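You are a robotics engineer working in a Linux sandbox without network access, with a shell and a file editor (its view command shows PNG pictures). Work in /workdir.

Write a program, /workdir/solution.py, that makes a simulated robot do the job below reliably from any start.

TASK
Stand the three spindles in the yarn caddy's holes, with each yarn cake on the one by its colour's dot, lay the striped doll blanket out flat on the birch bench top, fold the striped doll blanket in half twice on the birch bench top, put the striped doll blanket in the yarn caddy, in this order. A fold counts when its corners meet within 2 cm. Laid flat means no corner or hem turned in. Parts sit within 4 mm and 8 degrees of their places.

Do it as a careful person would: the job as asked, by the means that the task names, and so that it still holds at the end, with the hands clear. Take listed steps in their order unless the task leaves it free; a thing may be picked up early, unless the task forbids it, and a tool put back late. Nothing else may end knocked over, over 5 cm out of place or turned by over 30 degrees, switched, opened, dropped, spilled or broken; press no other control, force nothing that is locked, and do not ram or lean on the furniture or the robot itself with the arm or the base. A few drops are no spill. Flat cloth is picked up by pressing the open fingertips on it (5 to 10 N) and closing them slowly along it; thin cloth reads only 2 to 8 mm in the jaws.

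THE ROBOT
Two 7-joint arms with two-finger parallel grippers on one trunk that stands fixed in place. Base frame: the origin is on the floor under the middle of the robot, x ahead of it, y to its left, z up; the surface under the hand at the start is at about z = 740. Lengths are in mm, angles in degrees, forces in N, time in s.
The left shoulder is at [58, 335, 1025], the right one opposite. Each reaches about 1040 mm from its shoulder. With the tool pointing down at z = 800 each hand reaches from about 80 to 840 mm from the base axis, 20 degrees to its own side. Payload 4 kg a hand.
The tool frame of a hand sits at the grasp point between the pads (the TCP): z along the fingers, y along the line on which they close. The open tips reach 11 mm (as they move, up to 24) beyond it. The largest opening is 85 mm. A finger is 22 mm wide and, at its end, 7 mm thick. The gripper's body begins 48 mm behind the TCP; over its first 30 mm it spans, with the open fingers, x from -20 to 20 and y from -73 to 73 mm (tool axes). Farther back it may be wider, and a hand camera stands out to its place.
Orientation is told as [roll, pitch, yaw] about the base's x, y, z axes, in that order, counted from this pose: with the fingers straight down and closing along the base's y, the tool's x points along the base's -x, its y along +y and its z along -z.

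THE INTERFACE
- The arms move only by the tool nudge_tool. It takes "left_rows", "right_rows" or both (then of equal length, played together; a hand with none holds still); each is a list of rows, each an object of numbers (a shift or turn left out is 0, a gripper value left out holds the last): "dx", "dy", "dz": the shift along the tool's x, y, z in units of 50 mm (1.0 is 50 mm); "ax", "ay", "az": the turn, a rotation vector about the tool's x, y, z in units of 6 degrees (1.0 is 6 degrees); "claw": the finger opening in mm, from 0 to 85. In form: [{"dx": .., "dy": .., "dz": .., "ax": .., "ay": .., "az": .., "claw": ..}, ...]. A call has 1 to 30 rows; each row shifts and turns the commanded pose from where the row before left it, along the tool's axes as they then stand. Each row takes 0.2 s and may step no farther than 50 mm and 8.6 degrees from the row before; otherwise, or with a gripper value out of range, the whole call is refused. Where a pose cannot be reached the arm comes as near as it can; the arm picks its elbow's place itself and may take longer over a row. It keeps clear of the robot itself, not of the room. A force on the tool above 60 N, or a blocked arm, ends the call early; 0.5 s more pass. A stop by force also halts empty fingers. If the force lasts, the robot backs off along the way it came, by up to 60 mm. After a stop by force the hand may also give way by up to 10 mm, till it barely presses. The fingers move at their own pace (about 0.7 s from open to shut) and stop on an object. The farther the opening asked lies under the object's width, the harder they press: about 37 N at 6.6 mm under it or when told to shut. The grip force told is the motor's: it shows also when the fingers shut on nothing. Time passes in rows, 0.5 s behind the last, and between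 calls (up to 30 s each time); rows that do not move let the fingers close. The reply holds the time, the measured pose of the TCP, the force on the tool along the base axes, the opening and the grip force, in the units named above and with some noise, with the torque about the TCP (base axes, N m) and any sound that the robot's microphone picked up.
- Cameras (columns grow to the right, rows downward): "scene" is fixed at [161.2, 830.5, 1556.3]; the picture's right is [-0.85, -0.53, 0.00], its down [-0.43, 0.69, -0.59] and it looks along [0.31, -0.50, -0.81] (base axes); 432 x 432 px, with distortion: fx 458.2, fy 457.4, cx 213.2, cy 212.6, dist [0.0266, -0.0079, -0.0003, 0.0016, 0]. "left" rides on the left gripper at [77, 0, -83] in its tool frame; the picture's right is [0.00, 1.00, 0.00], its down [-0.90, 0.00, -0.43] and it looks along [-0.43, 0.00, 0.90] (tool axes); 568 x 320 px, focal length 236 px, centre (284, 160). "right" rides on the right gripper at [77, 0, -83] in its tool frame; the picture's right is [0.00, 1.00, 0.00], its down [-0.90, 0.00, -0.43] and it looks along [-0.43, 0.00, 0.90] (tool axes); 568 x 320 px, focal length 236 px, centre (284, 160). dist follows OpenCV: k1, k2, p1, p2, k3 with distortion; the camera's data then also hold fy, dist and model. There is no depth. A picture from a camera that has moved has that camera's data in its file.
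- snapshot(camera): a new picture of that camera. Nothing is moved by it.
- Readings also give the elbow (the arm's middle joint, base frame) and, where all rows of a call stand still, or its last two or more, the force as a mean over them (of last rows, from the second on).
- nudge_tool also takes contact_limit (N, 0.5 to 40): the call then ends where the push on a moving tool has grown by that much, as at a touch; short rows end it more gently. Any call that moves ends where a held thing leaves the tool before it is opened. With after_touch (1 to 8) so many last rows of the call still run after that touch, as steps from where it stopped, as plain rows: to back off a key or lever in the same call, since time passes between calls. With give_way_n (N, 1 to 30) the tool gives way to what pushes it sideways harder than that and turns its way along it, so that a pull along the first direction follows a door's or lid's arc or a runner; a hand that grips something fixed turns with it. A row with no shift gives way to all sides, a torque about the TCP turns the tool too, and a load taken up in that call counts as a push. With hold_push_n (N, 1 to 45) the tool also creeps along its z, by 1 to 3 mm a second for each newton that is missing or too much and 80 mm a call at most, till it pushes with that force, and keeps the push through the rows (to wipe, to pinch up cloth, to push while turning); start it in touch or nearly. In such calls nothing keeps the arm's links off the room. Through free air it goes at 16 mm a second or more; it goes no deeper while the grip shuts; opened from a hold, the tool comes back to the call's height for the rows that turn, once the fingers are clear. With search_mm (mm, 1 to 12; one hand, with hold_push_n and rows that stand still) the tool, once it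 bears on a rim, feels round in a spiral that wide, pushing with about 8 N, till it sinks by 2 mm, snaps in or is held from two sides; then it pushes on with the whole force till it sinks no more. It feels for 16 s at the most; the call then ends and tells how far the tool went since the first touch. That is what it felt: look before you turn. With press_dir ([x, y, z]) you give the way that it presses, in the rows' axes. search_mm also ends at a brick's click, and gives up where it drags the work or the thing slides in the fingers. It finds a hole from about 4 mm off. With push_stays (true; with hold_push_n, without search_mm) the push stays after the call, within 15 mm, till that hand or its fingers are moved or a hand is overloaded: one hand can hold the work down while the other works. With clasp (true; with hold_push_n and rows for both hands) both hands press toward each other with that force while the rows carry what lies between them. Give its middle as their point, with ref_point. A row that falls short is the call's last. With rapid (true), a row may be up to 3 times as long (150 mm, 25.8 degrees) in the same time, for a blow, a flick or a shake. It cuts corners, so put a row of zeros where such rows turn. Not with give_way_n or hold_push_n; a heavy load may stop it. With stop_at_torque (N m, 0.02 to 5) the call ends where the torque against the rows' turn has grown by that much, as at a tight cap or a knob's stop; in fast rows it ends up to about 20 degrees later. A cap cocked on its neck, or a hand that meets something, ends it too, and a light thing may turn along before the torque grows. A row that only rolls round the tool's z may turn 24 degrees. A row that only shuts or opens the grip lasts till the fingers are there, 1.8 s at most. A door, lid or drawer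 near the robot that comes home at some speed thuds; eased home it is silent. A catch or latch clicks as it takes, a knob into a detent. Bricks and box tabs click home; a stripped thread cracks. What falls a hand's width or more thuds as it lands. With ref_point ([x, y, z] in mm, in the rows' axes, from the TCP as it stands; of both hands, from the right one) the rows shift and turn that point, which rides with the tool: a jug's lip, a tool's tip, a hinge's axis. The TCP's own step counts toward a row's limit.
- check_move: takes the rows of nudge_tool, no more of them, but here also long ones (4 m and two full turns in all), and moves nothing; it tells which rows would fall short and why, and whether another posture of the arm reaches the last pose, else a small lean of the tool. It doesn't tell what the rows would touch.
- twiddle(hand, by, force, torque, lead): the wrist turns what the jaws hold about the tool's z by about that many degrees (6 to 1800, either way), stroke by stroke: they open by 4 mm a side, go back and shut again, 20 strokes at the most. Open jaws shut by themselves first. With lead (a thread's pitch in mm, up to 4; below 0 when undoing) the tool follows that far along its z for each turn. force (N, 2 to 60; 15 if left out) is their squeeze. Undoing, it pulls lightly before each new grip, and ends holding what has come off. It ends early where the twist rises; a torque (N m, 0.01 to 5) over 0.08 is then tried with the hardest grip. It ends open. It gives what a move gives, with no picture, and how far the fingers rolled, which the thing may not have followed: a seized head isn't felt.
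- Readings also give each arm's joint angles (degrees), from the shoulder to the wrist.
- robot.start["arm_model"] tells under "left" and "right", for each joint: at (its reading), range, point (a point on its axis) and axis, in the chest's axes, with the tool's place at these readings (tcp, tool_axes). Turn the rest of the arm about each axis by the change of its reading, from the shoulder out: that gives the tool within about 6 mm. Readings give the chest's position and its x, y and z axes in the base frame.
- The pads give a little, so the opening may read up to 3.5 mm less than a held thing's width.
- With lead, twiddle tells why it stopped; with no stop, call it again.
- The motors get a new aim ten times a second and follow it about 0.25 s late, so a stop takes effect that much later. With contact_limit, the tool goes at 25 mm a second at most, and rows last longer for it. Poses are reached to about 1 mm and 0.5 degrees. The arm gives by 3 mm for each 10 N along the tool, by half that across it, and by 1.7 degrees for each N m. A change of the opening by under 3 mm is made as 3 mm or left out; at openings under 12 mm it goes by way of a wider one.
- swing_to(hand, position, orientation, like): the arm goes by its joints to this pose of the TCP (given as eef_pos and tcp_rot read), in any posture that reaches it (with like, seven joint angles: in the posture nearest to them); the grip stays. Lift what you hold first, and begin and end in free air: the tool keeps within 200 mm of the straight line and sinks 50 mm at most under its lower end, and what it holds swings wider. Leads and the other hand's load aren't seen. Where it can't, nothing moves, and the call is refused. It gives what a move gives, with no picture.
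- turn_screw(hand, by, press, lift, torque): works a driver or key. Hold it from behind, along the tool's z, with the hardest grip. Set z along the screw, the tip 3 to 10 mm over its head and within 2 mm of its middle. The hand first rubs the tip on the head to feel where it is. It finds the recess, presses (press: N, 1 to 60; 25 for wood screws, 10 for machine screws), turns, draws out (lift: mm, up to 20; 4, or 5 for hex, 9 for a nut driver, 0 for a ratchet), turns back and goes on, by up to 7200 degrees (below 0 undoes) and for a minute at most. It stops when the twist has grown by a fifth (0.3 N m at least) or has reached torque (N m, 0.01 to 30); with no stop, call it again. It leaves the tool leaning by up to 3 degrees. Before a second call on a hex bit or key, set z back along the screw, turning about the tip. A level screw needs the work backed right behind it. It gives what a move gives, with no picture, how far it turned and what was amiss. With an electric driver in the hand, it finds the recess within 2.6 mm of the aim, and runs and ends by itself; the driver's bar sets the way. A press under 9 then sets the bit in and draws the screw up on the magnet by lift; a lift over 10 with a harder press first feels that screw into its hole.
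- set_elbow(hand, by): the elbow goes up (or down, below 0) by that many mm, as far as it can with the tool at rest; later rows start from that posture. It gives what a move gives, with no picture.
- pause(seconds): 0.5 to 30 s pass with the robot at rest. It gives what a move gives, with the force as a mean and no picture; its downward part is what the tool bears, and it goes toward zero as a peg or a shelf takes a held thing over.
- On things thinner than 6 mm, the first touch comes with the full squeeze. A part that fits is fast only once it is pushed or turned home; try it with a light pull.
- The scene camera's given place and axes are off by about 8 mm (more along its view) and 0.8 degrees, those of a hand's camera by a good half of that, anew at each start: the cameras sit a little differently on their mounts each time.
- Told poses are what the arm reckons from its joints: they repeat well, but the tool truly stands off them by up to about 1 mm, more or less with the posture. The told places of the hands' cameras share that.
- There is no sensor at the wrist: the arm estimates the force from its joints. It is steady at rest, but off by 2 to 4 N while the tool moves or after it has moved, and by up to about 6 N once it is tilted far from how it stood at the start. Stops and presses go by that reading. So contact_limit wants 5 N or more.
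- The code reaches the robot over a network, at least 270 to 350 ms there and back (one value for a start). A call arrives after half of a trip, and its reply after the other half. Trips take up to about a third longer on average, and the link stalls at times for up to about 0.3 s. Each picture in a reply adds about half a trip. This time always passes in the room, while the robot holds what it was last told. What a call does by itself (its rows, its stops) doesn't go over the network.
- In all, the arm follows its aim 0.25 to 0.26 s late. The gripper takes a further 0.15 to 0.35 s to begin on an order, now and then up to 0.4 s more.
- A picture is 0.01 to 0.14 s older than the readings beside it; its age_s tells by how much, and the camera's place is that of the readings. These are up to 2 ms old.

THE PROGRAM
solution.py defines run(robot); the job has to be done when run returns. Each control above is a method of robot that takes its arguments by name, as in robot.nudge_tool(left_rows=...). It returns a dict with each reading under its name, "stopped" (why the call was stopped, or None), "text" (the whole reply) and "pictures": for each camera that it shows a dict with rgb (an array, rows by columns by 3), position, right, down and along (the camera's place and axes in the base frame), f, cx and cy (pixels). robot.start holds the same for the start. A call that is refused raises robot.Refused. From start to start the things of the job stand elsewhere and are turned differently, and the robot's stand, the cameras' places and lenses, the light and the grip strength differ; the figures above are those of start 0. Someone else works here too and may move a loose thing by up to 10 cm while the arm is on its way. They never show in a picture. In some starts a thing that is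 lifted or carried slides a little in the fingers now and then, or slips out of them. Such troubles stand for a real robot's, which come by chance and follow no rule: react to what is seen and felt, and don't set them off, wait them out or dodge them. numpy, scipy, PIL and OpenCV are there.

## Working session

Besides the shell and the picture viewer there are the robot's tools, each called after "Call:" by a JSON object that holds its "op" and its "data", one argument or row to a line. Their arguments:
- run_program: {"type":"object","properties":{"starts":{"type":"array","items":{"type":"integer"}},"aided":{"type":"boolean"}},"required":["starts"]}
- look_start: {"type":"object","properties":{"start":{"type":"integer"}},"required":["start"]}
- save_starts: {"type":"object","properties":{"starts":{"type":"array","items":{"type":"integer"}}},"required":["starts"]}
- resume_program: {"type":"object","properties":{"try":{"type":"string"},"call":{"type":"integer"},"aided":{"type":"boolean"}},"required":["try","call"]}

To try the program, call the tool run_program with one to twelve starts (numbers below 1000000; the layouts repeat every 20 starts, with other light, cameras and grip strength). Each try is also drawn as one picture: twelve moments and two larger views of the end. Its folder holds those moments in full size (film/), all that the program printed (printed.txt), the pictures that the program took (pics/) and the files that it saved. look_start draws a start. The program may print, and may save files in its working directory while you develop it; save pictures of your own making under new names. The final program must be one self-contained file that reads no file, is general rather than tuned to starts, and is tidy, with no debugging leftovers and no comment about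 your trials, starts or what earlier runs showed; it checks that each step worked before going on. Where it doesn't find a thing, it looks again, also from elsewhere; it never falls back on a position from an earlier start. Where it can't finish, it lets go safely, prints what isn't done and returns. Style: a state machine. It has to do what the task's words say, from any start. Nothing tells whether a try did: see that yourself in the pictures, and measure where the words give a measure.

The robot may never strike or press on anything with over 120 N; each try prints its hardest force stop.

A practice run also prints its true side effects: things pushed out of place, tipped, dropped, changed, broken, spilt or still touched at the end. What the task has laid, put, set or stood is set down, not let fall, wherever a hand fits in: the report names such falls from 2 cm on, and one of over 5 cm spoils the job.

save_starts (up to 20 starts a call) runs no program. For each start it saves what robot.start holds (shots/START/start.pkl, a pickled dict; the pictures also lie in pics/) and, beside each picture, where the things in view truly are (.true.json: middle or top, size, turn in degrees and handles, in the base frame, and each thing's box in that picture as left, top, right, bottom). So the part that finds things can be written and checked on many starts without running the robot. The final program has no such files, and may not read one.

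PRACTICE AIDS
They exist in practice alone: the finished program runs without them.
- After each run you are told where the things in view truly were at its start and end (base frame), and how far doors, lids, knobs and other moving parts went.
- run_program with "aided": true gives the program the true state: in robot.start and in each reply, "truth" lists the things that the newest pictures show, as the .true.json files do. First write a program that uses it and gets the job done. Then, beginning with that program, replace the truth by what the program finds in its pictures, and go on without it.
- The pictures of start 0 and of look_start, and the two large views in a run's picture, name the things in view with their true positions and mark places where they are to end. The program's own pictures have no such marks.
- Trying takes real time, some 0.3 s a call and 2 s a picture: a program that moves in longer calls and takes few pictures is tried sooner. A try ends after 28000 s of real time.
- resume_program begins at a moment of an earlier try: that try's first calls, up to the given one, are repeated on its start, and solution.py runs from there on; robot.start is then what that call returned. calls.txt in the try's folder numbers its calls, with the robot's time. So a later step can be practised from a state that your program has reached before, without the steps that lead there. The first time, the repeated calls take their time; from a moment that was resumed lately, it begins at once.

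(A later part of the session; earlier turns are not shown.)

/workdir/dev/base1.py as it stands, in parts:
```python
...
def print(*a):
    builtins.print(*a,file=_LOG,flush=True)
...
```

View /workdir/tmp/m.png

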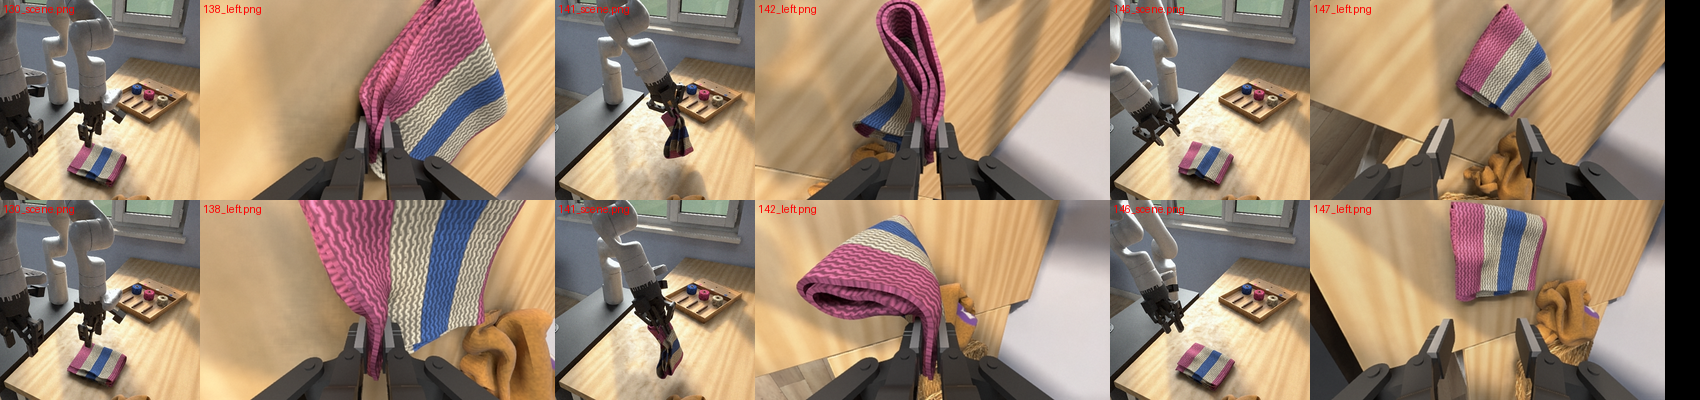

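```bash
cd /workdir; ls; ls dev runs; cat dev/base1.py; cat dev/kin.py
```

```text
dev
pics
runs
shots
solution.py
start0
tmp
dev:
armdata.py
base0.py
base1.py
brief.sh
cl.py
e2.py
e3.py
e4.py
e5.py
e6.py
e7.py
kin.py
last.sh
mk.sh
mont.py
mont2.py
stack.py

runs:
002_start1
003_start0
004_start17
005_start17
006_start17
007_start17
008_start17
009_start17
010_start17
011_start17
012_start17
013_start17
014_start17
015_start17
016_start17
017_start17
018_start17
import time, math, pickle, builtins
_LOG=open('log.txt','w')
def print(*a):
    builtins.print(*a,file=_LOG,flush=True)
import numpy as np
import cv2
from scipy.spatial.transform import Rotation as Rot
np.set_printoptions(precision=1, suppress=True, linewidth=200)
R0 = np.diag([-1.0, 1.0, -1.0])
def rpy(r, p, y):
    return Rot.from_euler('xyz', [r, p, y], degrees=True).as_matrix() @ R0
def to_rpy(R):
    return Rot.from_matrix(R @ R0.T).as_euler('xyz', degrees=True)
def pose_of(st, h):
    return np.array(st[h + '_eef_pos'], float), rpy(*st[h + '_tcp_rot'])
def nsteps(p0, Ra, p1, Rb, step, turn=8):
    return max(1, math.ceil(np.linalg.norm(p1 - p0) / step), math.ceil(np.degrees(Rot.from_matrix(Ra.T @ Rb).magnitude()) / turn))
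def rows_between(p0, Ra, p1, Rb, n):
    rv = Rot.from_matrix(Ra.T @ Rb).as_rotvec()
    rows = []
    R = Ra.copy()
    for i in range(n):
        d = R.T @ (p1 - p0) / n / 50
        a = np.degrees(rv) / n / 6
        rows.append(dict(dx=d[0], dy=d[1], dz=d[2], ax=a[0], ay=a[1], az=a[2]))
        R = R @ Rot.from_rotvec(rv / n).as_matrix()
    return [{k: float(v) for k, v in r.items()} for r in rows]
class B:
    def __init__(s, robot):
        s.r = robot; s.st = robot.start
        if 'left_eef_pos' not in s.st: s.st = robot.pause(seconds=0.5)
        s.cmd = {h: pose_of(s.st, h) for h in ('left', 'right')}
    def sync(s, h):
        s.cmd[h] = pose_of(s.st, h)
    def show(s, tag, hs):
        for h in hs:
            p, R = pose_of(s.st, h)
            print(tag, h, 'at', p, to_rpy(R), 'err', p - s.cmd[h][0], 'F', s.st[h + '_force'], 'open', s.st[h + '_opening'], s.st[h + '_finger_force'], (s.st['stopped'] or '')[:70], 't', s.st['t'], 'q', np.round(s.st[h+'_joint angles']).astype(int), 'el', int(s.st[h+'_elbow'][2]))
    def path(s, ways, step=40, turn=8, claw=None, tag='go', **kw):
        """ways: list of {hand: (p, R[, claw])}"""
        hs = list(ways[0]); rows = {h: [] for h in hs}
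        for w in ways:
            tg = {h: (np.array(w[h][0], float), s.cmd[h][1] if w[h][1] is None else w[h][1]) for h in hs}
            n = max(nsteps(*s.cmd[h], *tg[h], step, turn) for h in hs)
            for h in hs:
                rr = rows_between(*s.cmd[h], *tg[h], n)
                c = w[h][2] if len(w[h]) > 2 else claw
                if c is not None:
                    for r in rr: r['claw'] = float(c)
                rows[h] += rr; s.cmd[h] = tg[h]
        t = time.time()
        for i in range(0, len(rows[hs[0]]), 30):
            s.st = s.r.nudge_tool(**{h + '_rows': rows[h][i:i + 30] for h in hs}, **kw)
            if s.st['stopped']: break
        s.show(tag + ' (%.1fs)' % (time.time() - t), hs)
        for h in hs:
            if s.st['stopped'] or np.linalg.norm(pose_of(s.st, h)[0] - s.cmd[h][0]) > 5: s.sync(h)
        return s.st
    def go(s, h, p, R=None, **kw):
        return s.path([{h: (p, R)}], **kw)
    def go2(s, pl, pr, Rl=None, Rr=None, **kw):
        return s.path([{'left': (pl, Rl), 'right': (pr, Rr)}], **kw)
    def by(s, h, d, **kw):
        return s.go(h, s.cmd[h][0] + d, **kw)
    def raw(s, tag='raw', **kw):
        t = time.time()
        s.st = s.r.nudge_tool(**kw)
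        hs = [h for h in ('left', 'right') if h + '_rows' in kw]
        s.show(tag + ' (%.1fs)' % (time.time() - t), hs)
        return s.st
    def swing(s, h, p, R, like=None):
        t = time.time()
        kw = {} if like is None else dict(like=[float(x) for x in like])
        s.st = s.r.swing_to(hand=h, position=[float(x) for x in p], orientation=[float(x) for x in to_rpy(R)], **kw)
        s.cmd[h] = (np.array(p, float), R)
        s.show('swing (%.1fs)' % (time.time() - t), [h])
    def snap(s, *cs):
        for c in cs: r = s.r.snapshot(camera=c)
        s.last = r
        return r
    def cloth(s, st=None):
        for t in (st or s.st).get('truth', []):
            if t['name'] == 'striped doll blanket':
                print('  cloth', {k: v for k, v in t.items() if k not in ('name', 'box')})
                return np.array(t['own_corners'])
    def sw(s, h, p, R):
        if not hasattr(s, 'ch'):
            s.ch = {k: Chain(ARM[k], np.array([0, 0, 1024.7])) for k in ('left', 'right')}
        qs = s.ch[h].postures(np.array(p, float), R)
        print('  like', np.round(qs[0]))
        s.swing(h, p, R, like=qs[0])
from scipy.optimize import least_squares

def skew(v):
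    return np.array([[0, -v[2], v[1]], [v[2], 0, -v[0]], [-v[1], v[0], 0]])

class Chain:
    """Kinematics of one arm, from the model that the robot tells."""

    def __init__(self, model, chest):
        self.at = np.array(model['at'], float)
        self.low, self.high = np.array(model['range'], float).T
        self.point = np.array(model['point'], float) + chest
        self.axis = np.array([a / np.linalg.norm(a) for a in np.array(model['axis'], float)])
        self.cross = [skew(a) for a in self.axis]
        self.tcp = np.array(model['tcp'], float) + chest
        self.axes = np.array(model['tool_axes'], float).T

    def forward(self, q):
        R, t = np.eye(3), np.zeros(3)
        points, axes = [], []
        for p, a, K, angle in zip(self.point, self.axis, self.cross, np.radians(q - self.at)):
            points.append(R @ p + t)
            axes.append(R @ a)
            turn = np.eye(3) + math.sin(angle) * K + (1 - math.cos(angle)) * K @ K
            t = t + R @ (p - turn @ p)
            R = R @ turn
        return R @ self.tcp + t, R @ self.axes, np.array(points), np.array(axes)

    def solve(self, p, R, q, upright=0.3, rounds=40):
        """Joint angles near q that reach the pose, with the elbow drawn upward; None if there are none."""
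        q = np.array(q, float)
        for i in range(rounds):
            now, axes_now, points, axes = self.forward(q)
            error = np.r_[(p - now) / 300, Rot.from_matrix(R @ axes_now.T).as_rotvec()]
            J = np.vstack([np.cross(axes, now - points).T / 300, axes.T])
            inverse = J.T @ np.linalg.inv(J @ J.T + 1e-3 * np.eye(6))
            step = inverse @ error
            if i < rounds - 6:
                wish = np.zeros(7)
                wish[2] = -upright * q[2]
                wish += 0.6 * (np.maximum(self.low + 20 - q, 0) - np.maximum(q - self.high + 20, 0))
                step += (np.eye(7) - inverse @ J) @ np.radians(wish)
            step *= min(1, 0.5 / (np.abs(step).max() + 1e-9))
            q = np.clip(q + np.degrees(step), self.low, self.high)
            if np.abs(step).max() < 2e-3 and np.abs(error).max() < 2e-3:
                break
        return q if np.abs(error).max() < 5e-3 else None

    def slack(self, q):
        return min((q - self.low).min(), (self.high - q).min())

    def postures(self, p, R):
        wrist = p - 310 * R[:, 2] - self.point[0]
        turn = math.degrees(math.atan2(wrist[1], wrist[0])) * self.axis[0, 2]
        bends = [(0, 60)] if R[2, 2] < -0.8 else [(0, 60), (0, -60), (90, 60), (-90, 60)]
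        found = []
        for roll, bend in bends:
            for twist in (-110, 0, 110):
                q = self.solve(p, R, [turn, 30, 0, 100, roll, bend, twist])
                if q is not None and all(np.abs(q - other).max() > 15 for other in found):
                    found.append(q)
        return sorted(found, key=lambda q: abs(q[2]) - 2 * min(self.slack(q), 25))
```

```bash
cd /workdir; cat dev/cl.py; cat dev/e7.py; cat dev/mk.sh dev/last.sh dev/brief.sh dev/stack.py; cat dev/mont.py
```

```text
def tip(o):
    return float(np.interp(o, [0, 20, 40, 50, 60, 70, 85], [24, 23.7, 22, 20.5, 18.5, 16, 11]))
def unit(v):
    return np.array(v, float) / np.linalg.norm(v)
def cam_to(v):
    """tool pointing down with the camera on side v"""
    return rpy(0, 0, math.degrees(math.atan2(v[1], v[0])) + 180)
def P(xy, z):
    return np.array([xy[0], xy[1], z], float)
def pinch2(b, T, o=40, dz=1, rate=6, snap=True):
    b.path([{h: (P(p, 800), R, o) for h, (p, R) in T.items()}])
    b.path([{h: (P(p, 740 + tip(o) + dz), R, o) for h, (p, R) in T.items()}], step=15)
    if snap: b.snap(*T)
    b.path([{h: (P(p, 740 + tip(c) + dz), R, c) for h, (p, R) in T.items()} for c in list(np.arange(o - rate, 0, -rate)) + [0]])
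    b.raw(**{h + '_rows': [{'claw': 0}] for h in T})
    if snap: b.snap(*T)
    b.cloth()
def getc(b):
    b.snap('scene'); return b.cloth(b.last)
def pinch3(b, T, n, o=40, inner=34, dz=1, rate=4, snap=False):
    """T: hand -> (point on the hem, R); n: outward normal; the inner finger stays put"""
    def at(c, z=None):
        return {h: (P(p - n * (inner - c / 2), 740 + tip(c) + dz if z is None else z), R, c) for h, (p, R) in T.items()}
    b.path([at(o, 800)])
    b.path([at(o)], step=15)
    if snap: b.snap(*T)
    w = [at(c) for c in np.arange(o - rate, 11, -rate)]
    last = {h: (v[0], v[1], 0) for h, v in at(5).items()}
    b.path(w + [last])
    b.raw(**{h + '_rows': [{'claw': 0}] for h in T})
    if snap: b.snap(*T)
    b.cloth()
def spread(b):
    C = b.cloth()
    D = np.linalg.norm(C[:, None] - C[None], axis=2); D2 = np.linalg.norm(C[:, None, :2] - C[None, :, :2], axis=2)
    print('   SPREAD 3d %.1f 2d %.1f' % (D.max(), D2.max()))
def carry(b, e, n, length, cam, o=50, inner=40, dz=3, rel=782):
    T = {'left': (np.array(e, float), cam_to(cam))}; n = np.array(n, float)
    def at(*sz, **kw):
        b.path([{h: (P(p - s * n, z), R) for h, (p, R) in T.items()} for s, z in sz], step=25); spread(b)
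    b.sw('left', P(e, 900), T['left'][1])
    pinch3(b, T, n, o=o, inner=inner, dz=dz, snap=True)
    at((inner + 5, 810), (inner + 40, 870), (length - 20, 950)); b.snap('scene', 'left')
    at((length - 20, 775 + length - inner), (length - 50, 750 + length - inner), (inner + 15, 810), (inner - 5, rel)); b.snap('scene', 'left')
    b.raw(left_rows=[{'claw': 60}]); spread(b)
    at((inner - 5, 900)); b.snap('scene', 'left')
def rolled(R, n, phi):
    ax = np.array([-n[1], n[0], 0.])
    return Rot.from_rotvec(ax * math.radians(phi)).as_matrix() @ R
def tips_pose(e, n, R, o, phi, inner, z):
    Rr = rolled(R, n, phi); n3 = np.array([n[0], n[1], 0.]); c, s = math.cos(math.radians(phi)), math.sin(math.radians(phi))
    ev = n3 * c + np.array([0, 0, -s]); zt = Rr[:, 2]
    off = zt * tip(o) - ev * o / 2
    low = (zt * tip(o) + ev * (o / 2 + 6.5))[2]
    p = P(np.array(e) - n * inner - off[:2], z - low)
    return p, Rr
def carry2(b, e, n, length, cam, sched, inner=40, z=739, rel=746, hold=None):
    n = unit(n); R = cam_to(cam); h = 'left'; e = np.array(e, float)
    o, phi = sched[0]
    b.sw(h, P(e, 900), R)
    p, Rr = tips_pose(e, n, R, o, phi, inner, z)
    b.path([{h: (p + [0, 0, 40], Rr, o)}]); b.path([{h: (p, Rr, o)}], step=15)
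    b.path([{h: (*tips_pose(e, n, R, max(o, 8), phi, inner, z), o)} for o, phi in sched[1:]])
    b.raw(left_rows=[{'claw': 0}]); b.snap(h); spread(b)
    hold = sched[-1][1] if hold is None else hold
    def at(*sz):
        b.path([{h: tips_pose(e, n, R, 12, hold, s, zz)} for s, zz in sz], step=25); spread(b)
    at((inner + 5, 785), (inner + 40, 845), (length - 20, 930)); b.snap('scene', 'left')
    at((length - 20, 755 + length - inner), (length - 50, 730 + length - inner), (inner + 15, 785), (inner - 10, rel))
    b.raw(left_rows=[{'claw': 50}]); spread(b)
    at((inner - 50, rel + 15), (inner - 50, 880)); b.snap('scene', 'left')
S1 = [(56, 10), (52, 11), (48, 12), (44, 13), (40, 14), (36, 15), (32, 17), (28, 19), (24, 21), (20, 23), (16, 25), (0, 25)]
def run(robot):
    b = B(robot)
    getc(b)
    b.go('right', [400, -500, 1050])
    carry2(b, [352, -12], [-1, 0], 170, [0, 1], S1, inner=42)
cat dev/base1.py dev/kin.py dev/armdata.py dev/cl.py dev/$1 > solution.py
#!/bin/bash
d=$(ls -d runs/*/ | tail -1)
echo $d
cat $d/printed.txt $(find $d -name log.txt) | sed -e "s/'centre'.*'top_z'/top/" -e 's/\.0\b//g' -e 's/  */ /g' -e "s/err \[[^]]*\]//" -e "s/ el [0-9]*//" | cut -c1-${1:-220}
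python3 dev/mont2.py tmp/m.png $(ls $d/pics/*.png | grep -v '/000_')
H=200 dev/last.sh | sed -e 's/ q \[.*//' -e 's/ t [0-9.]*$//' -e "s/'own_corners': //" -e "s/, 'lies_open.*//" | grep -v 'open 60\|like\|swing' | awk '/^go|^raw/{printf "%s\n", $0; next} {print}' | sed -e 's/^go ([^)]*) left at//' -e 's/^raw ([^)]*) left at.*F/ F/'; cp tmp/m.png tmp/m$1.png
import sys
from PIL import Image
ims=[Image.open(f'tmp/m{k}.png') for k in sys.argv[1]]
M=Image.new('RGB',(1700,sum(i.height for i in ims))); y=0
for i in ims: M.paste(i,(0,y)); y+=i.height
M.save('tmp/m.png')
import sys
from PIL import Image, ImageDraw
def mont(files, out, cols=2, scale=1.0):
    ims=[Image.open(f).convert('RGB') for f in files]
    w=max(i.width for i in ims); h=max(i.height for i in ims)
    w=int(w*scale); h=int(h*scale)
    rows=(len(ims)+cols-1)//cols
    M=Image.new('RGB',(w*cols,h*rows))
    for k,(i,f) in enumerate(zip(ims,files)):
        i=i.resize((int(i.width*scale),int(i.height*scale)),Image.LANCZOS)
        ImageDraw.Draw(i).text((3,3),f.split('/')[-1],fill=(255,0,0))
        M.paste(i,((k%cols)*w,(k//cols)*h))
    M.save(out)
if __name__=='__main__':
    mont(sys.argv[4:], sys.argv[1], int(sys.argv[2]), float(sys.argv[3]))
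```

View /workdir/start0/pics/000_scene.png

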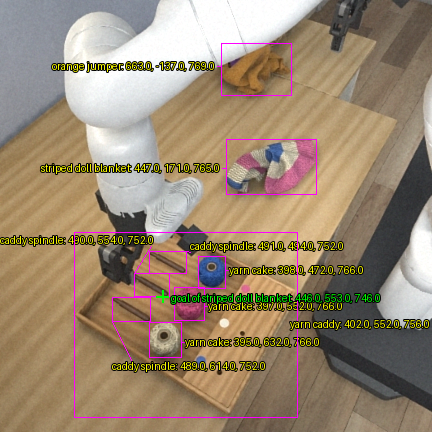

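```bash
cd /workdir; ls runs/003_start0 runs/003_start0/pics; python3 - <<'E'
import json,glob
for s in [0,1]:
    for f in sorted(glob.glob(f'shots/{s}/pics/*scene.true.json')):
        d=json.load(open(f))
        print(f)
        for t in (d if isinstance(d,list) else d.get('things',d)): print('  ',t)
E
```

```text
runs/003_start0:
calls.txt
film
film.png
pics
printed.txt
solution.py

runs/003_start0/pics:
000_left.json
000_left.png
000_right.json
000_right.png
000_scene.json
000_scene.png
002_left.json
002_left.png
004_left.json
004_left.png
007_left.json
007_left.png
009_left.json
009_left.png
012_left.json
012_left.png
016_right.json
016_right.png
018_right.json
018_right.png
shots/0/pics/000_scene.true.json
   {'name': 'caddy spindle', 'centre': [491.0, 494.0, 752.0], 'size': [11.0, 11.0, 85.0], 'yaw': 91.0, 'tilt': 90, 'foot_top_z': [746.0, 757.0], 'box': [149, 251, 186, 273]}
   {'name': 'yarn cake', 'centre': [397.0, 552.0, 766.0], 'size': [54.0, 51.0, 40.0], 'yaw': -89.0, 'tilt': 0, 'foot_top_z': [746.0, 786.0], 'box': [174, 287, 204, 320]}
   {'name': 'caddy spindle', 'centre': [490.0, 554.0, 752.0], 'size': [11.0, 11.0, 85.0], 'yaw': 91.0, 'tilt': 90, 'foot_top_z': [746.0, 757.0], 'box': [134, 273, 169, 296]}
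   {'name': 'yarn cake', 'centre': [395.0, 632.0, 766.0], 'size': [54.0, 51.0, 40.0], 'yaw': -89.0, 'tilt': 0, 'foot_top_z': [746.0, 786.0], 'box': [149, 322, 181, 357]}
   {'name': 'caddy spindle', 'centre': [489.0, 614.0, 752.0], 'size': [11.0, 11.0, 85.0], 'yaw': 91.0, 'tilt': 90, 'foot_top_z': [746.0, 757.0], 'box': [112, 297, 150, 321]}
   {'name': 'yarn cake', 'centre': [398.0, 472.0, 766.0], 'size': [54.0, 51.0, 40.0], 'yaw': -89.0, 'tilt': 0, 'foot_top_z': [746.0, 786.0], 'box': [198, 256, 225, 288]}
   {'name': 'striped doll blanket', 'centre': [447.0, 171.0, 765.0], 'corners': [[353.0, 84.0, 749.0], [394.0, 24.0, 744.0], [507.0, 199.0, 743.0], [466.0, 267.0, 776.0]], 'top_z': 812.0, 'own_corners': [[462.0, 152.0, 743.0], [462.0, 260.0, 743.0], [402.0, 236.0, 758.0], [377.0, 44.0, 743.0]], 'lies_open': 0.26, 'box': [226, 139, 316, 194]}
   {'name': 'birch bench top', 'top': [635.0, 455.0, 740.0], 'size': [1230.0, 780.0], 'yaw': -90.0}
   {'name': 'yarn caddy', 'top': [446.0, 553.0, 746.0], 'size': [240.0, 226.0], 'yaw': 91.0}
   {'name': 'yarn caddy', 'centre': [402.0, 552.0, 756.0], 'size': [256.0, 330.0, 32.0], 'yaw': 91.0, 'tilt': 0, 'foot_top_z': [740.0, 772.0], 'box': [74, 232, 297, 417]}
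   {'name': 'orange jumper', 'centre': [663.0, -137.0, 769.0], 'corners': [[593.0, -64.0, 750.0], [561.0, -205.0, 742.0], [767.0, -147.0, 745.0], [696.0, -52.0, 770.0]], 'top_z': 846.0, 'own_corners': [[769.0, -144.0, 744.0], [565.0, -207.0, 743.0], [609.0, -148.0, 743.0], [660.0, -86.0, 743.0]], 'lies_open': 0.17, 'neck': [694.0, -191.0, 741.0], 'box': [221, 43, 291, 95]}
shots/1/pics/000_scene.true.json
   {'name': 'caddy spindle', 'centre': [575.0, 413.0, 752.0], 'size': [11.0, 11.0, 85.0], 'yaw': 64.0, 'tilt': 90, 'foot_top_z': [746.0, 757.0], 'box': [174, 302, 220, 308]}
   {'name': 'yarn cake', 'centre': [518.0, 508.0, 766.0], 'size': [54.0, 51.0, 40.0], 'yaw': -116.0, 'tilt': 0, 'foot_top_z': [746.0, 786.0], 'box': [234, 316, 264, 351]}
   {'name': 'caddy spindle', 'centre': [602.0, 467.0, 752.0], 'size': [11.0, 11.0, 85.0], 'yaw': 64.0, 'tilt': 90, 'foot_top_z': [746.0, 757.0], 'box': [173, 333, 221, 340]}
   {'name': 'yarn cake', 'centre': [554.0, 580.0, 766.0], 'size': [54.0, 51.0, 40.0], 'yaw': -116.0, 'tilt': 0, 'foot_top_z': [746.0, 786.0], 'box': [234, 361, 267, 397]}
   {'name': 'caddy spindle', 'centre': [629.0, 520.0, 752.0], 'size': [11.0, 11.0, 85.0], 'yaw': 64.0, 'tilt': 90, 'foot_top_z': [746.0, 757.0], 'box': [173, 366, 221, 373]}
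   {'name': 'yarn cake', 'centre': [483.0, 437.0, 766.0], 'size': [54.0, 51.0, 40.0], 'yaw': -116.0, 'tilt': 0, 'foot_top_z': [746.0, 786.0], 'box': [232, 275, 261, 307]}
   {'name': 'striped doll blanket', 'centre': [397.0, 121.0, 765.0], 'corners': [[303.0, 34.0, 749.0], [344.0, -26.0, 744.0], [457.0, 149.0, 743.0], [416.0, 217.0, 776.0]], 'top_z': 812.0, 'own_corners': [[412.0, 102.0, 743.0], [412.0, 210.0, 743.0], [352.0, 186.0, 758.0], [327.0, -6.0, 743.0]], 'lies_open': 0.26, 'box': [185, 107, 246, 195]}
   {'name': 'birch bench top', 'top': [585.0, 405.0, 740.0], 'size': [1230.0, 780.0], 'yaw': -90.0}
   {'name': 'yarn caddy', 'top': [562.0, 487.0, 746.0], 'size': [240.0, 226.0], 'yaw': 64.0}
   {'name': 'yarn caddy', 'centre': [523.0, 506.0, 756.0], 'size': [256.0, 330.0, 32.0], 'yaw': 64.0, 'tilt': 0, 'foot_top_z': [740.0, 772.0], 'box': [150, 266, 349, 413]}
   {'name': 'orange jumper', 'centre': [613.0, -187.0, 769.0], 'corners': [[543.0, -114.0, 750.0], [511.0, -255.0, 742.0], [717.0, -197.0, 745.0], [646.0, -102.0, 770.0]], 'top_z': 846.0, 'own_corners': [[719.0, -194.0, 744.0], [515.0, -257.0, 743.0], [559.0, -198.0, 743.0], [610.0, -136.0, 743.0]], 'lies_open': 0.17, 'neck': [644.0, -241.0, 741.0], 'box': [32, 64, 114, 129]}
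```

```bash
cd /workdir; python3 dev/mont.py tmp/m.png 2 1.5 runs/003_start0/pics/{002,004,007,009,012}_left.png; cat runs/003_start0/pics/004_left.json; python3 - <<'E'
import json,glob
for s in range(20):
    d=json.load(open(f'shots/{s}/pics/000_scene.true.json'))
    d=(d if isinstance(d,list) else d.get('things',d))
    import numpy as np
    cad=[t for t in d if t['name']=='yarn caddy' and 'centre' in t]
    if not cad: print(s,'nocaddy'); continue
    c=cad[0]; a=np.radians(c['yaw']); R=np.array([[np.cos(a),np.sin(a)],[-np.sin(a),np.cos(a)]])
    f=lambda t: tuple(np.round(R@(np.array(t['centre'][:2])-c['centre'][:2])).astype(int).tolist())
    b=[t for t in d if t['name']=='birch bench top'][0]['top']
    print(s,c['centre'][:2],c['yaw'],'bench',b[:2],'sp',[f(t)+(t['yaw']-c['yaw'],) for t in d if 'spindle' in t['name']],'ck',[f(t) for t in d if 'cake' in t['name']])
E
```

```text
{"position": [443.8, 553.2, 902.7], "right": [-0.0018, 1.0, -0.0002], "down": [0.9026, 0.0017, 0.4304], "along": [0.4304, 0.0005, -0.9026], "f": 236.3, "cx": 284.0, "cy": 160.0, "age_s": 0.114}0 [402.0, 552.0] 91.0 bench [635.0, 455.0] sp [(-60, -88, 0.0), (0, -88, 0.0), (60, -88, 0.0)] ck [(0, 5), (80, 6), (-80, 5)]
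1 [523.0, 506.0] 64.0 bench [585.0, 405.0] sp [(-61, -88, 0.0), (0, -88, 0.0), (59, -89, 0.0)] ck [(0, 5), (80, 5), (-80, 6)]
2 [507.0, 618.0] 156.0 bench [635.0, 455.0] sp [(-60, -88, 0.0), (0, -89, 0.0), (60, -90, 0.0)] ck [(0, 4), (80, 4), (-80, 5)]
3 [451.0, 430.0] 108.0 bench [585.0, 305.0] sp [(-60, -89, 0.0), (0, -88, 0.0), (59, -89, 0.0)] ck [(0, 5), (80, 4), (-80, 5)]
4 [543.0, 541.0] 125.0 bench [685.0, 405.0] sp [(-61, -88, 0.0), (-1, -88, 0.0), (60, -89, 0.0)] ck [(0, 5), (80, 5), (-80, 6)]
5 [446.0, 404.0] 67.0 bench [585.0, 305.0] sp [(-60, -89, 0.0), (-1, -88, 0.0), (60, -88, 0.0)] ck [(0, 5), (81, 5), (-79, 5)]
6 [443.0, 621.0] 163.0 bench [635.0, 455.0] sp [(-60, -88, 0.0), (0, -89, 0.0), (59, -88, 0.0)] ck [(0, 5), (80, 5), (-80, 5)]
7 [497.0, 607.0] -158.0 bench [635.0, 455.0] sp [(-60, -89, 0.0), (1, -89, 0.0), (60, -88, 0.0)] ck [(0, 4), (80, 5), (-80, 4)]
8 [487.0, 428.0] 93.0 bench [585.0, 305.0] sp [(-61, -88, 0.0), (-1, -88, 0.0), (59, -89, 0.0)] ck [(0, 5), (80, 5), (-80, 5)]
9 [346.0, 404.0] -175.0 bench [585.0, 255.0] sp [(-61, -88, 0.0), (-1, -88, 0.0), (60, -89, 0.0)] ck [(0, 5), (80, 5), (-80, 5)]
10 [477.0, 448.0] -132.0 bench [635.0, 305.0] sp [(-60, -89, 0.0), (0, -89, 0.0), (61, -88, 0.0)] ck [(0, 5), (80, 5), (-80, 5)]
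11 [390.0, 425.0] -90.0 bench [585.0, 305.0] sp [(-60, -89, 0.0), (0, -89, 0.0), (60, -89, 0.0)] ck [(0, 5), (80, 5), (-80, 5)]
12 [385.0, 526.0] 31.0 bench [585.0, 455.0] sp [(-59, -89, 0.0), (0, -89, 0.0), (60, -88, 0.0)] ck [(-1, 5), (80, 5), (-80, 5)]
13 [484.0, 517.0] -19.0 bench [635.0, 455.0] sp [(-59, -89, 0.0), (1, -89, 0.0), (60, -88, 0.0)] ck [(0, 5), (80, 5), (-80, 4)]
14 [458.0, 474.0] -15.0 bench [585.0, 405.0] sp [(-60, -89, 0.0), (0, -88, 0.0), (60, -88, 0.0)] ck [(0, 5), (79, 5), (-80, 5)]
15 [498.0, 452.0] 166.0 bench [585.0, 305.0] sp [(-60, -88, 0.0), (-1, -89, 0.0), (59, -89, 0.0)] ck [(0, 5), (80, 5), (-80, 6)]
16 [479.0, 493.0] 57.0 bench [585.0, 405.0] sp [(-59, -89, 0.0), (0, -88, 0.0), (61, -88, 0.0)] ck [(0, 5), (80, 5), (-80, 5)]
17 [472.0, 537.0] -21.0 bench [585.0, 455.0] sp [(-59, -89, 0.0), (1, -89, 0.0), (61, -88, 0.0)] ck [(0, 5), (79, 6), (-80, 5)]
18 [440.0, 425.0] -90.0 bench [635.0, 305.0] sp [(-60, -89, 0.0), (0, -89, 0.0), (60, -89, 0.0)] ck [(0, 5), (80, 5), (-80, 5)]
19 [440.0, 475.0] -90.0 bench [635.0, 355.0] sp [(-60, -89, 0.0), (0, -89, 0.0), (60, -89, 0.0)] ck [(0, 5), (80, 5), (-80, 5)]
```

View /workdir/tmp/m.png

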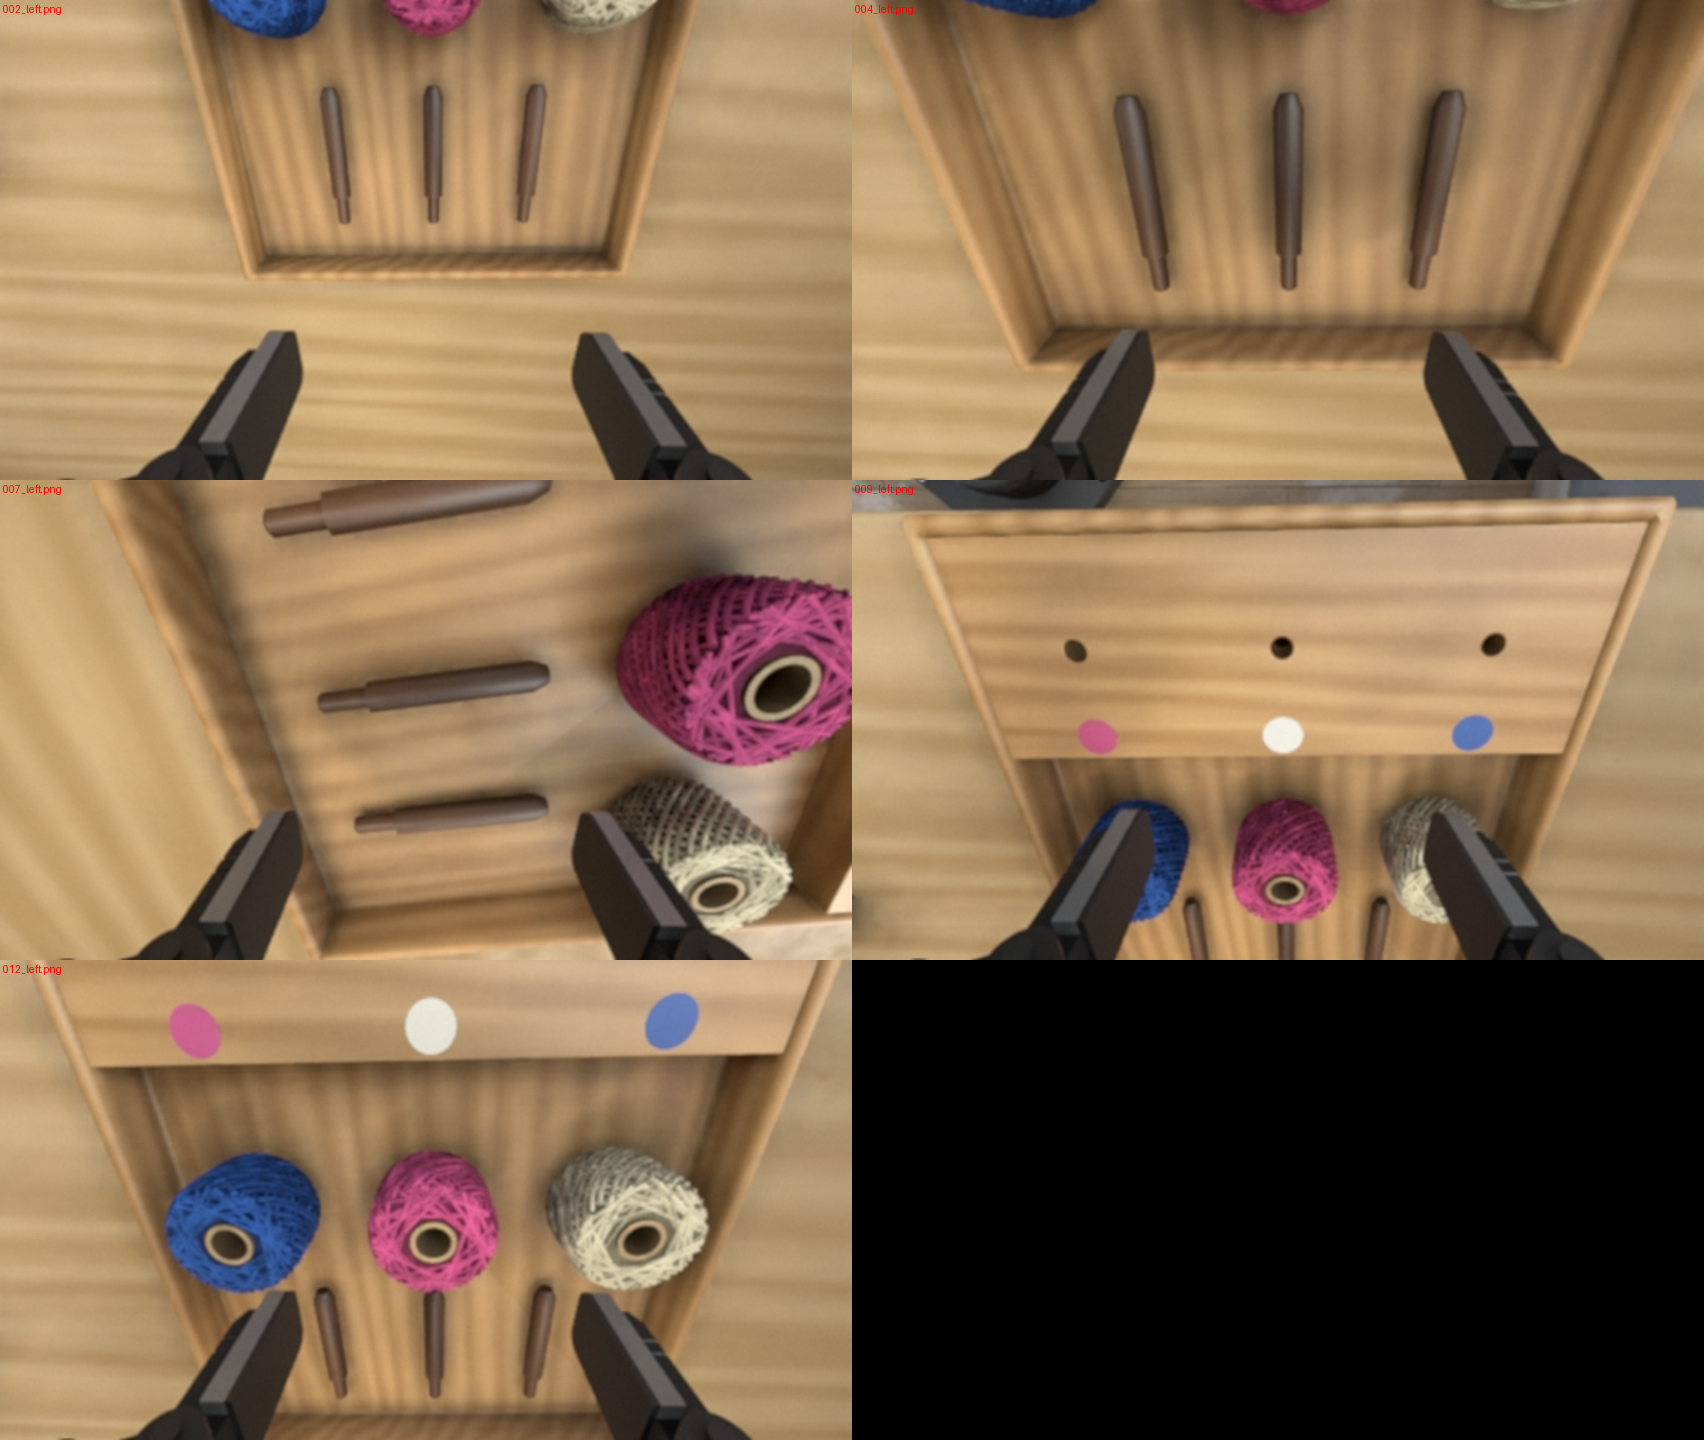

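```bash
cd /workdir; cat > tmp/t1.py <<'E'
import json,numpy as np,cv2
def load(f):
    d=json.load(open(f+'.json')); d={k:np.array(v) for k,v in d.items()}; d['rgb']=cv2.imread(f+'.png')[...,::-1]; return d
def bp(c,u,v,z):
    r=c['along']+c['right']*(u-c['cx'])/c['f']+c['down']*(v-c['cy'])/c['f']
    return c['position']+r*(z-c['position'][2])/r[2]
c=load('runs/003_start0/pics/009_left')
print(c['position'])
np.set_printoptions(precision=1,suppress=True)
for n,(u,v),z in [('h1',(223,170),770),('h2',(430,167),770),('h3',(642,164),770),('d1',(245,256),770),('d2',(431,254),770),('d3',(621,252),770),('core',(432,410),786),('edge',(430,275),770),('far',(430,48),770),('cornerL',(51,36),772),('cornerR',(823,18),772)]:
    print(n,bp(c,u/1.5,v/1.5,z))
def rect(c,x0,x1,y0,y1,z,s):
    X,Y=np.meshgrid(np.arange(x0,x1,s),np.arange(y0,y1,s),indexing='ij')
    P=np.stack([X,Y,np.full_like(X,z)],-1)-c['position']
    d=P@c['along']; u=P@c['right']/d*c['f']+c['cx']; v=P@c['down']/d*c['f']+c['cy']
    return cv2.remap(c['rgb'],u.astype('f4'),v.astype('f4'),cv2.INTER_CUBIC)
a=rect(c,230.,340,440,660,770,0.2)
b=rect(load('runs/003_start0/pics/004_left'),435.,545,440,660,751.5,0.2)
cv2.imwrite('tmp/m.png',np.vstack([a,b])[...,::-1])
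E
python3 tmp/t1.py
```

```text
[253.6 553.5 913.7]
h1 [289.7 469.5 770. ]
h2 [288.5 554.6 770. ]
h3 [287.3 640.7 770. ]
d1 [329.6 469.8 770. ]
d2 [328.6 555.2 770. ]
d3 [327.5 641.6 770. ]
core [410.8 555.9 786. ]
edge [339.7 554.8 770. ]
far [245.7 554.4 770. ]
cornerL [241.9 422.3 772. ]
cornerR [237.  688.1 772. ]
```

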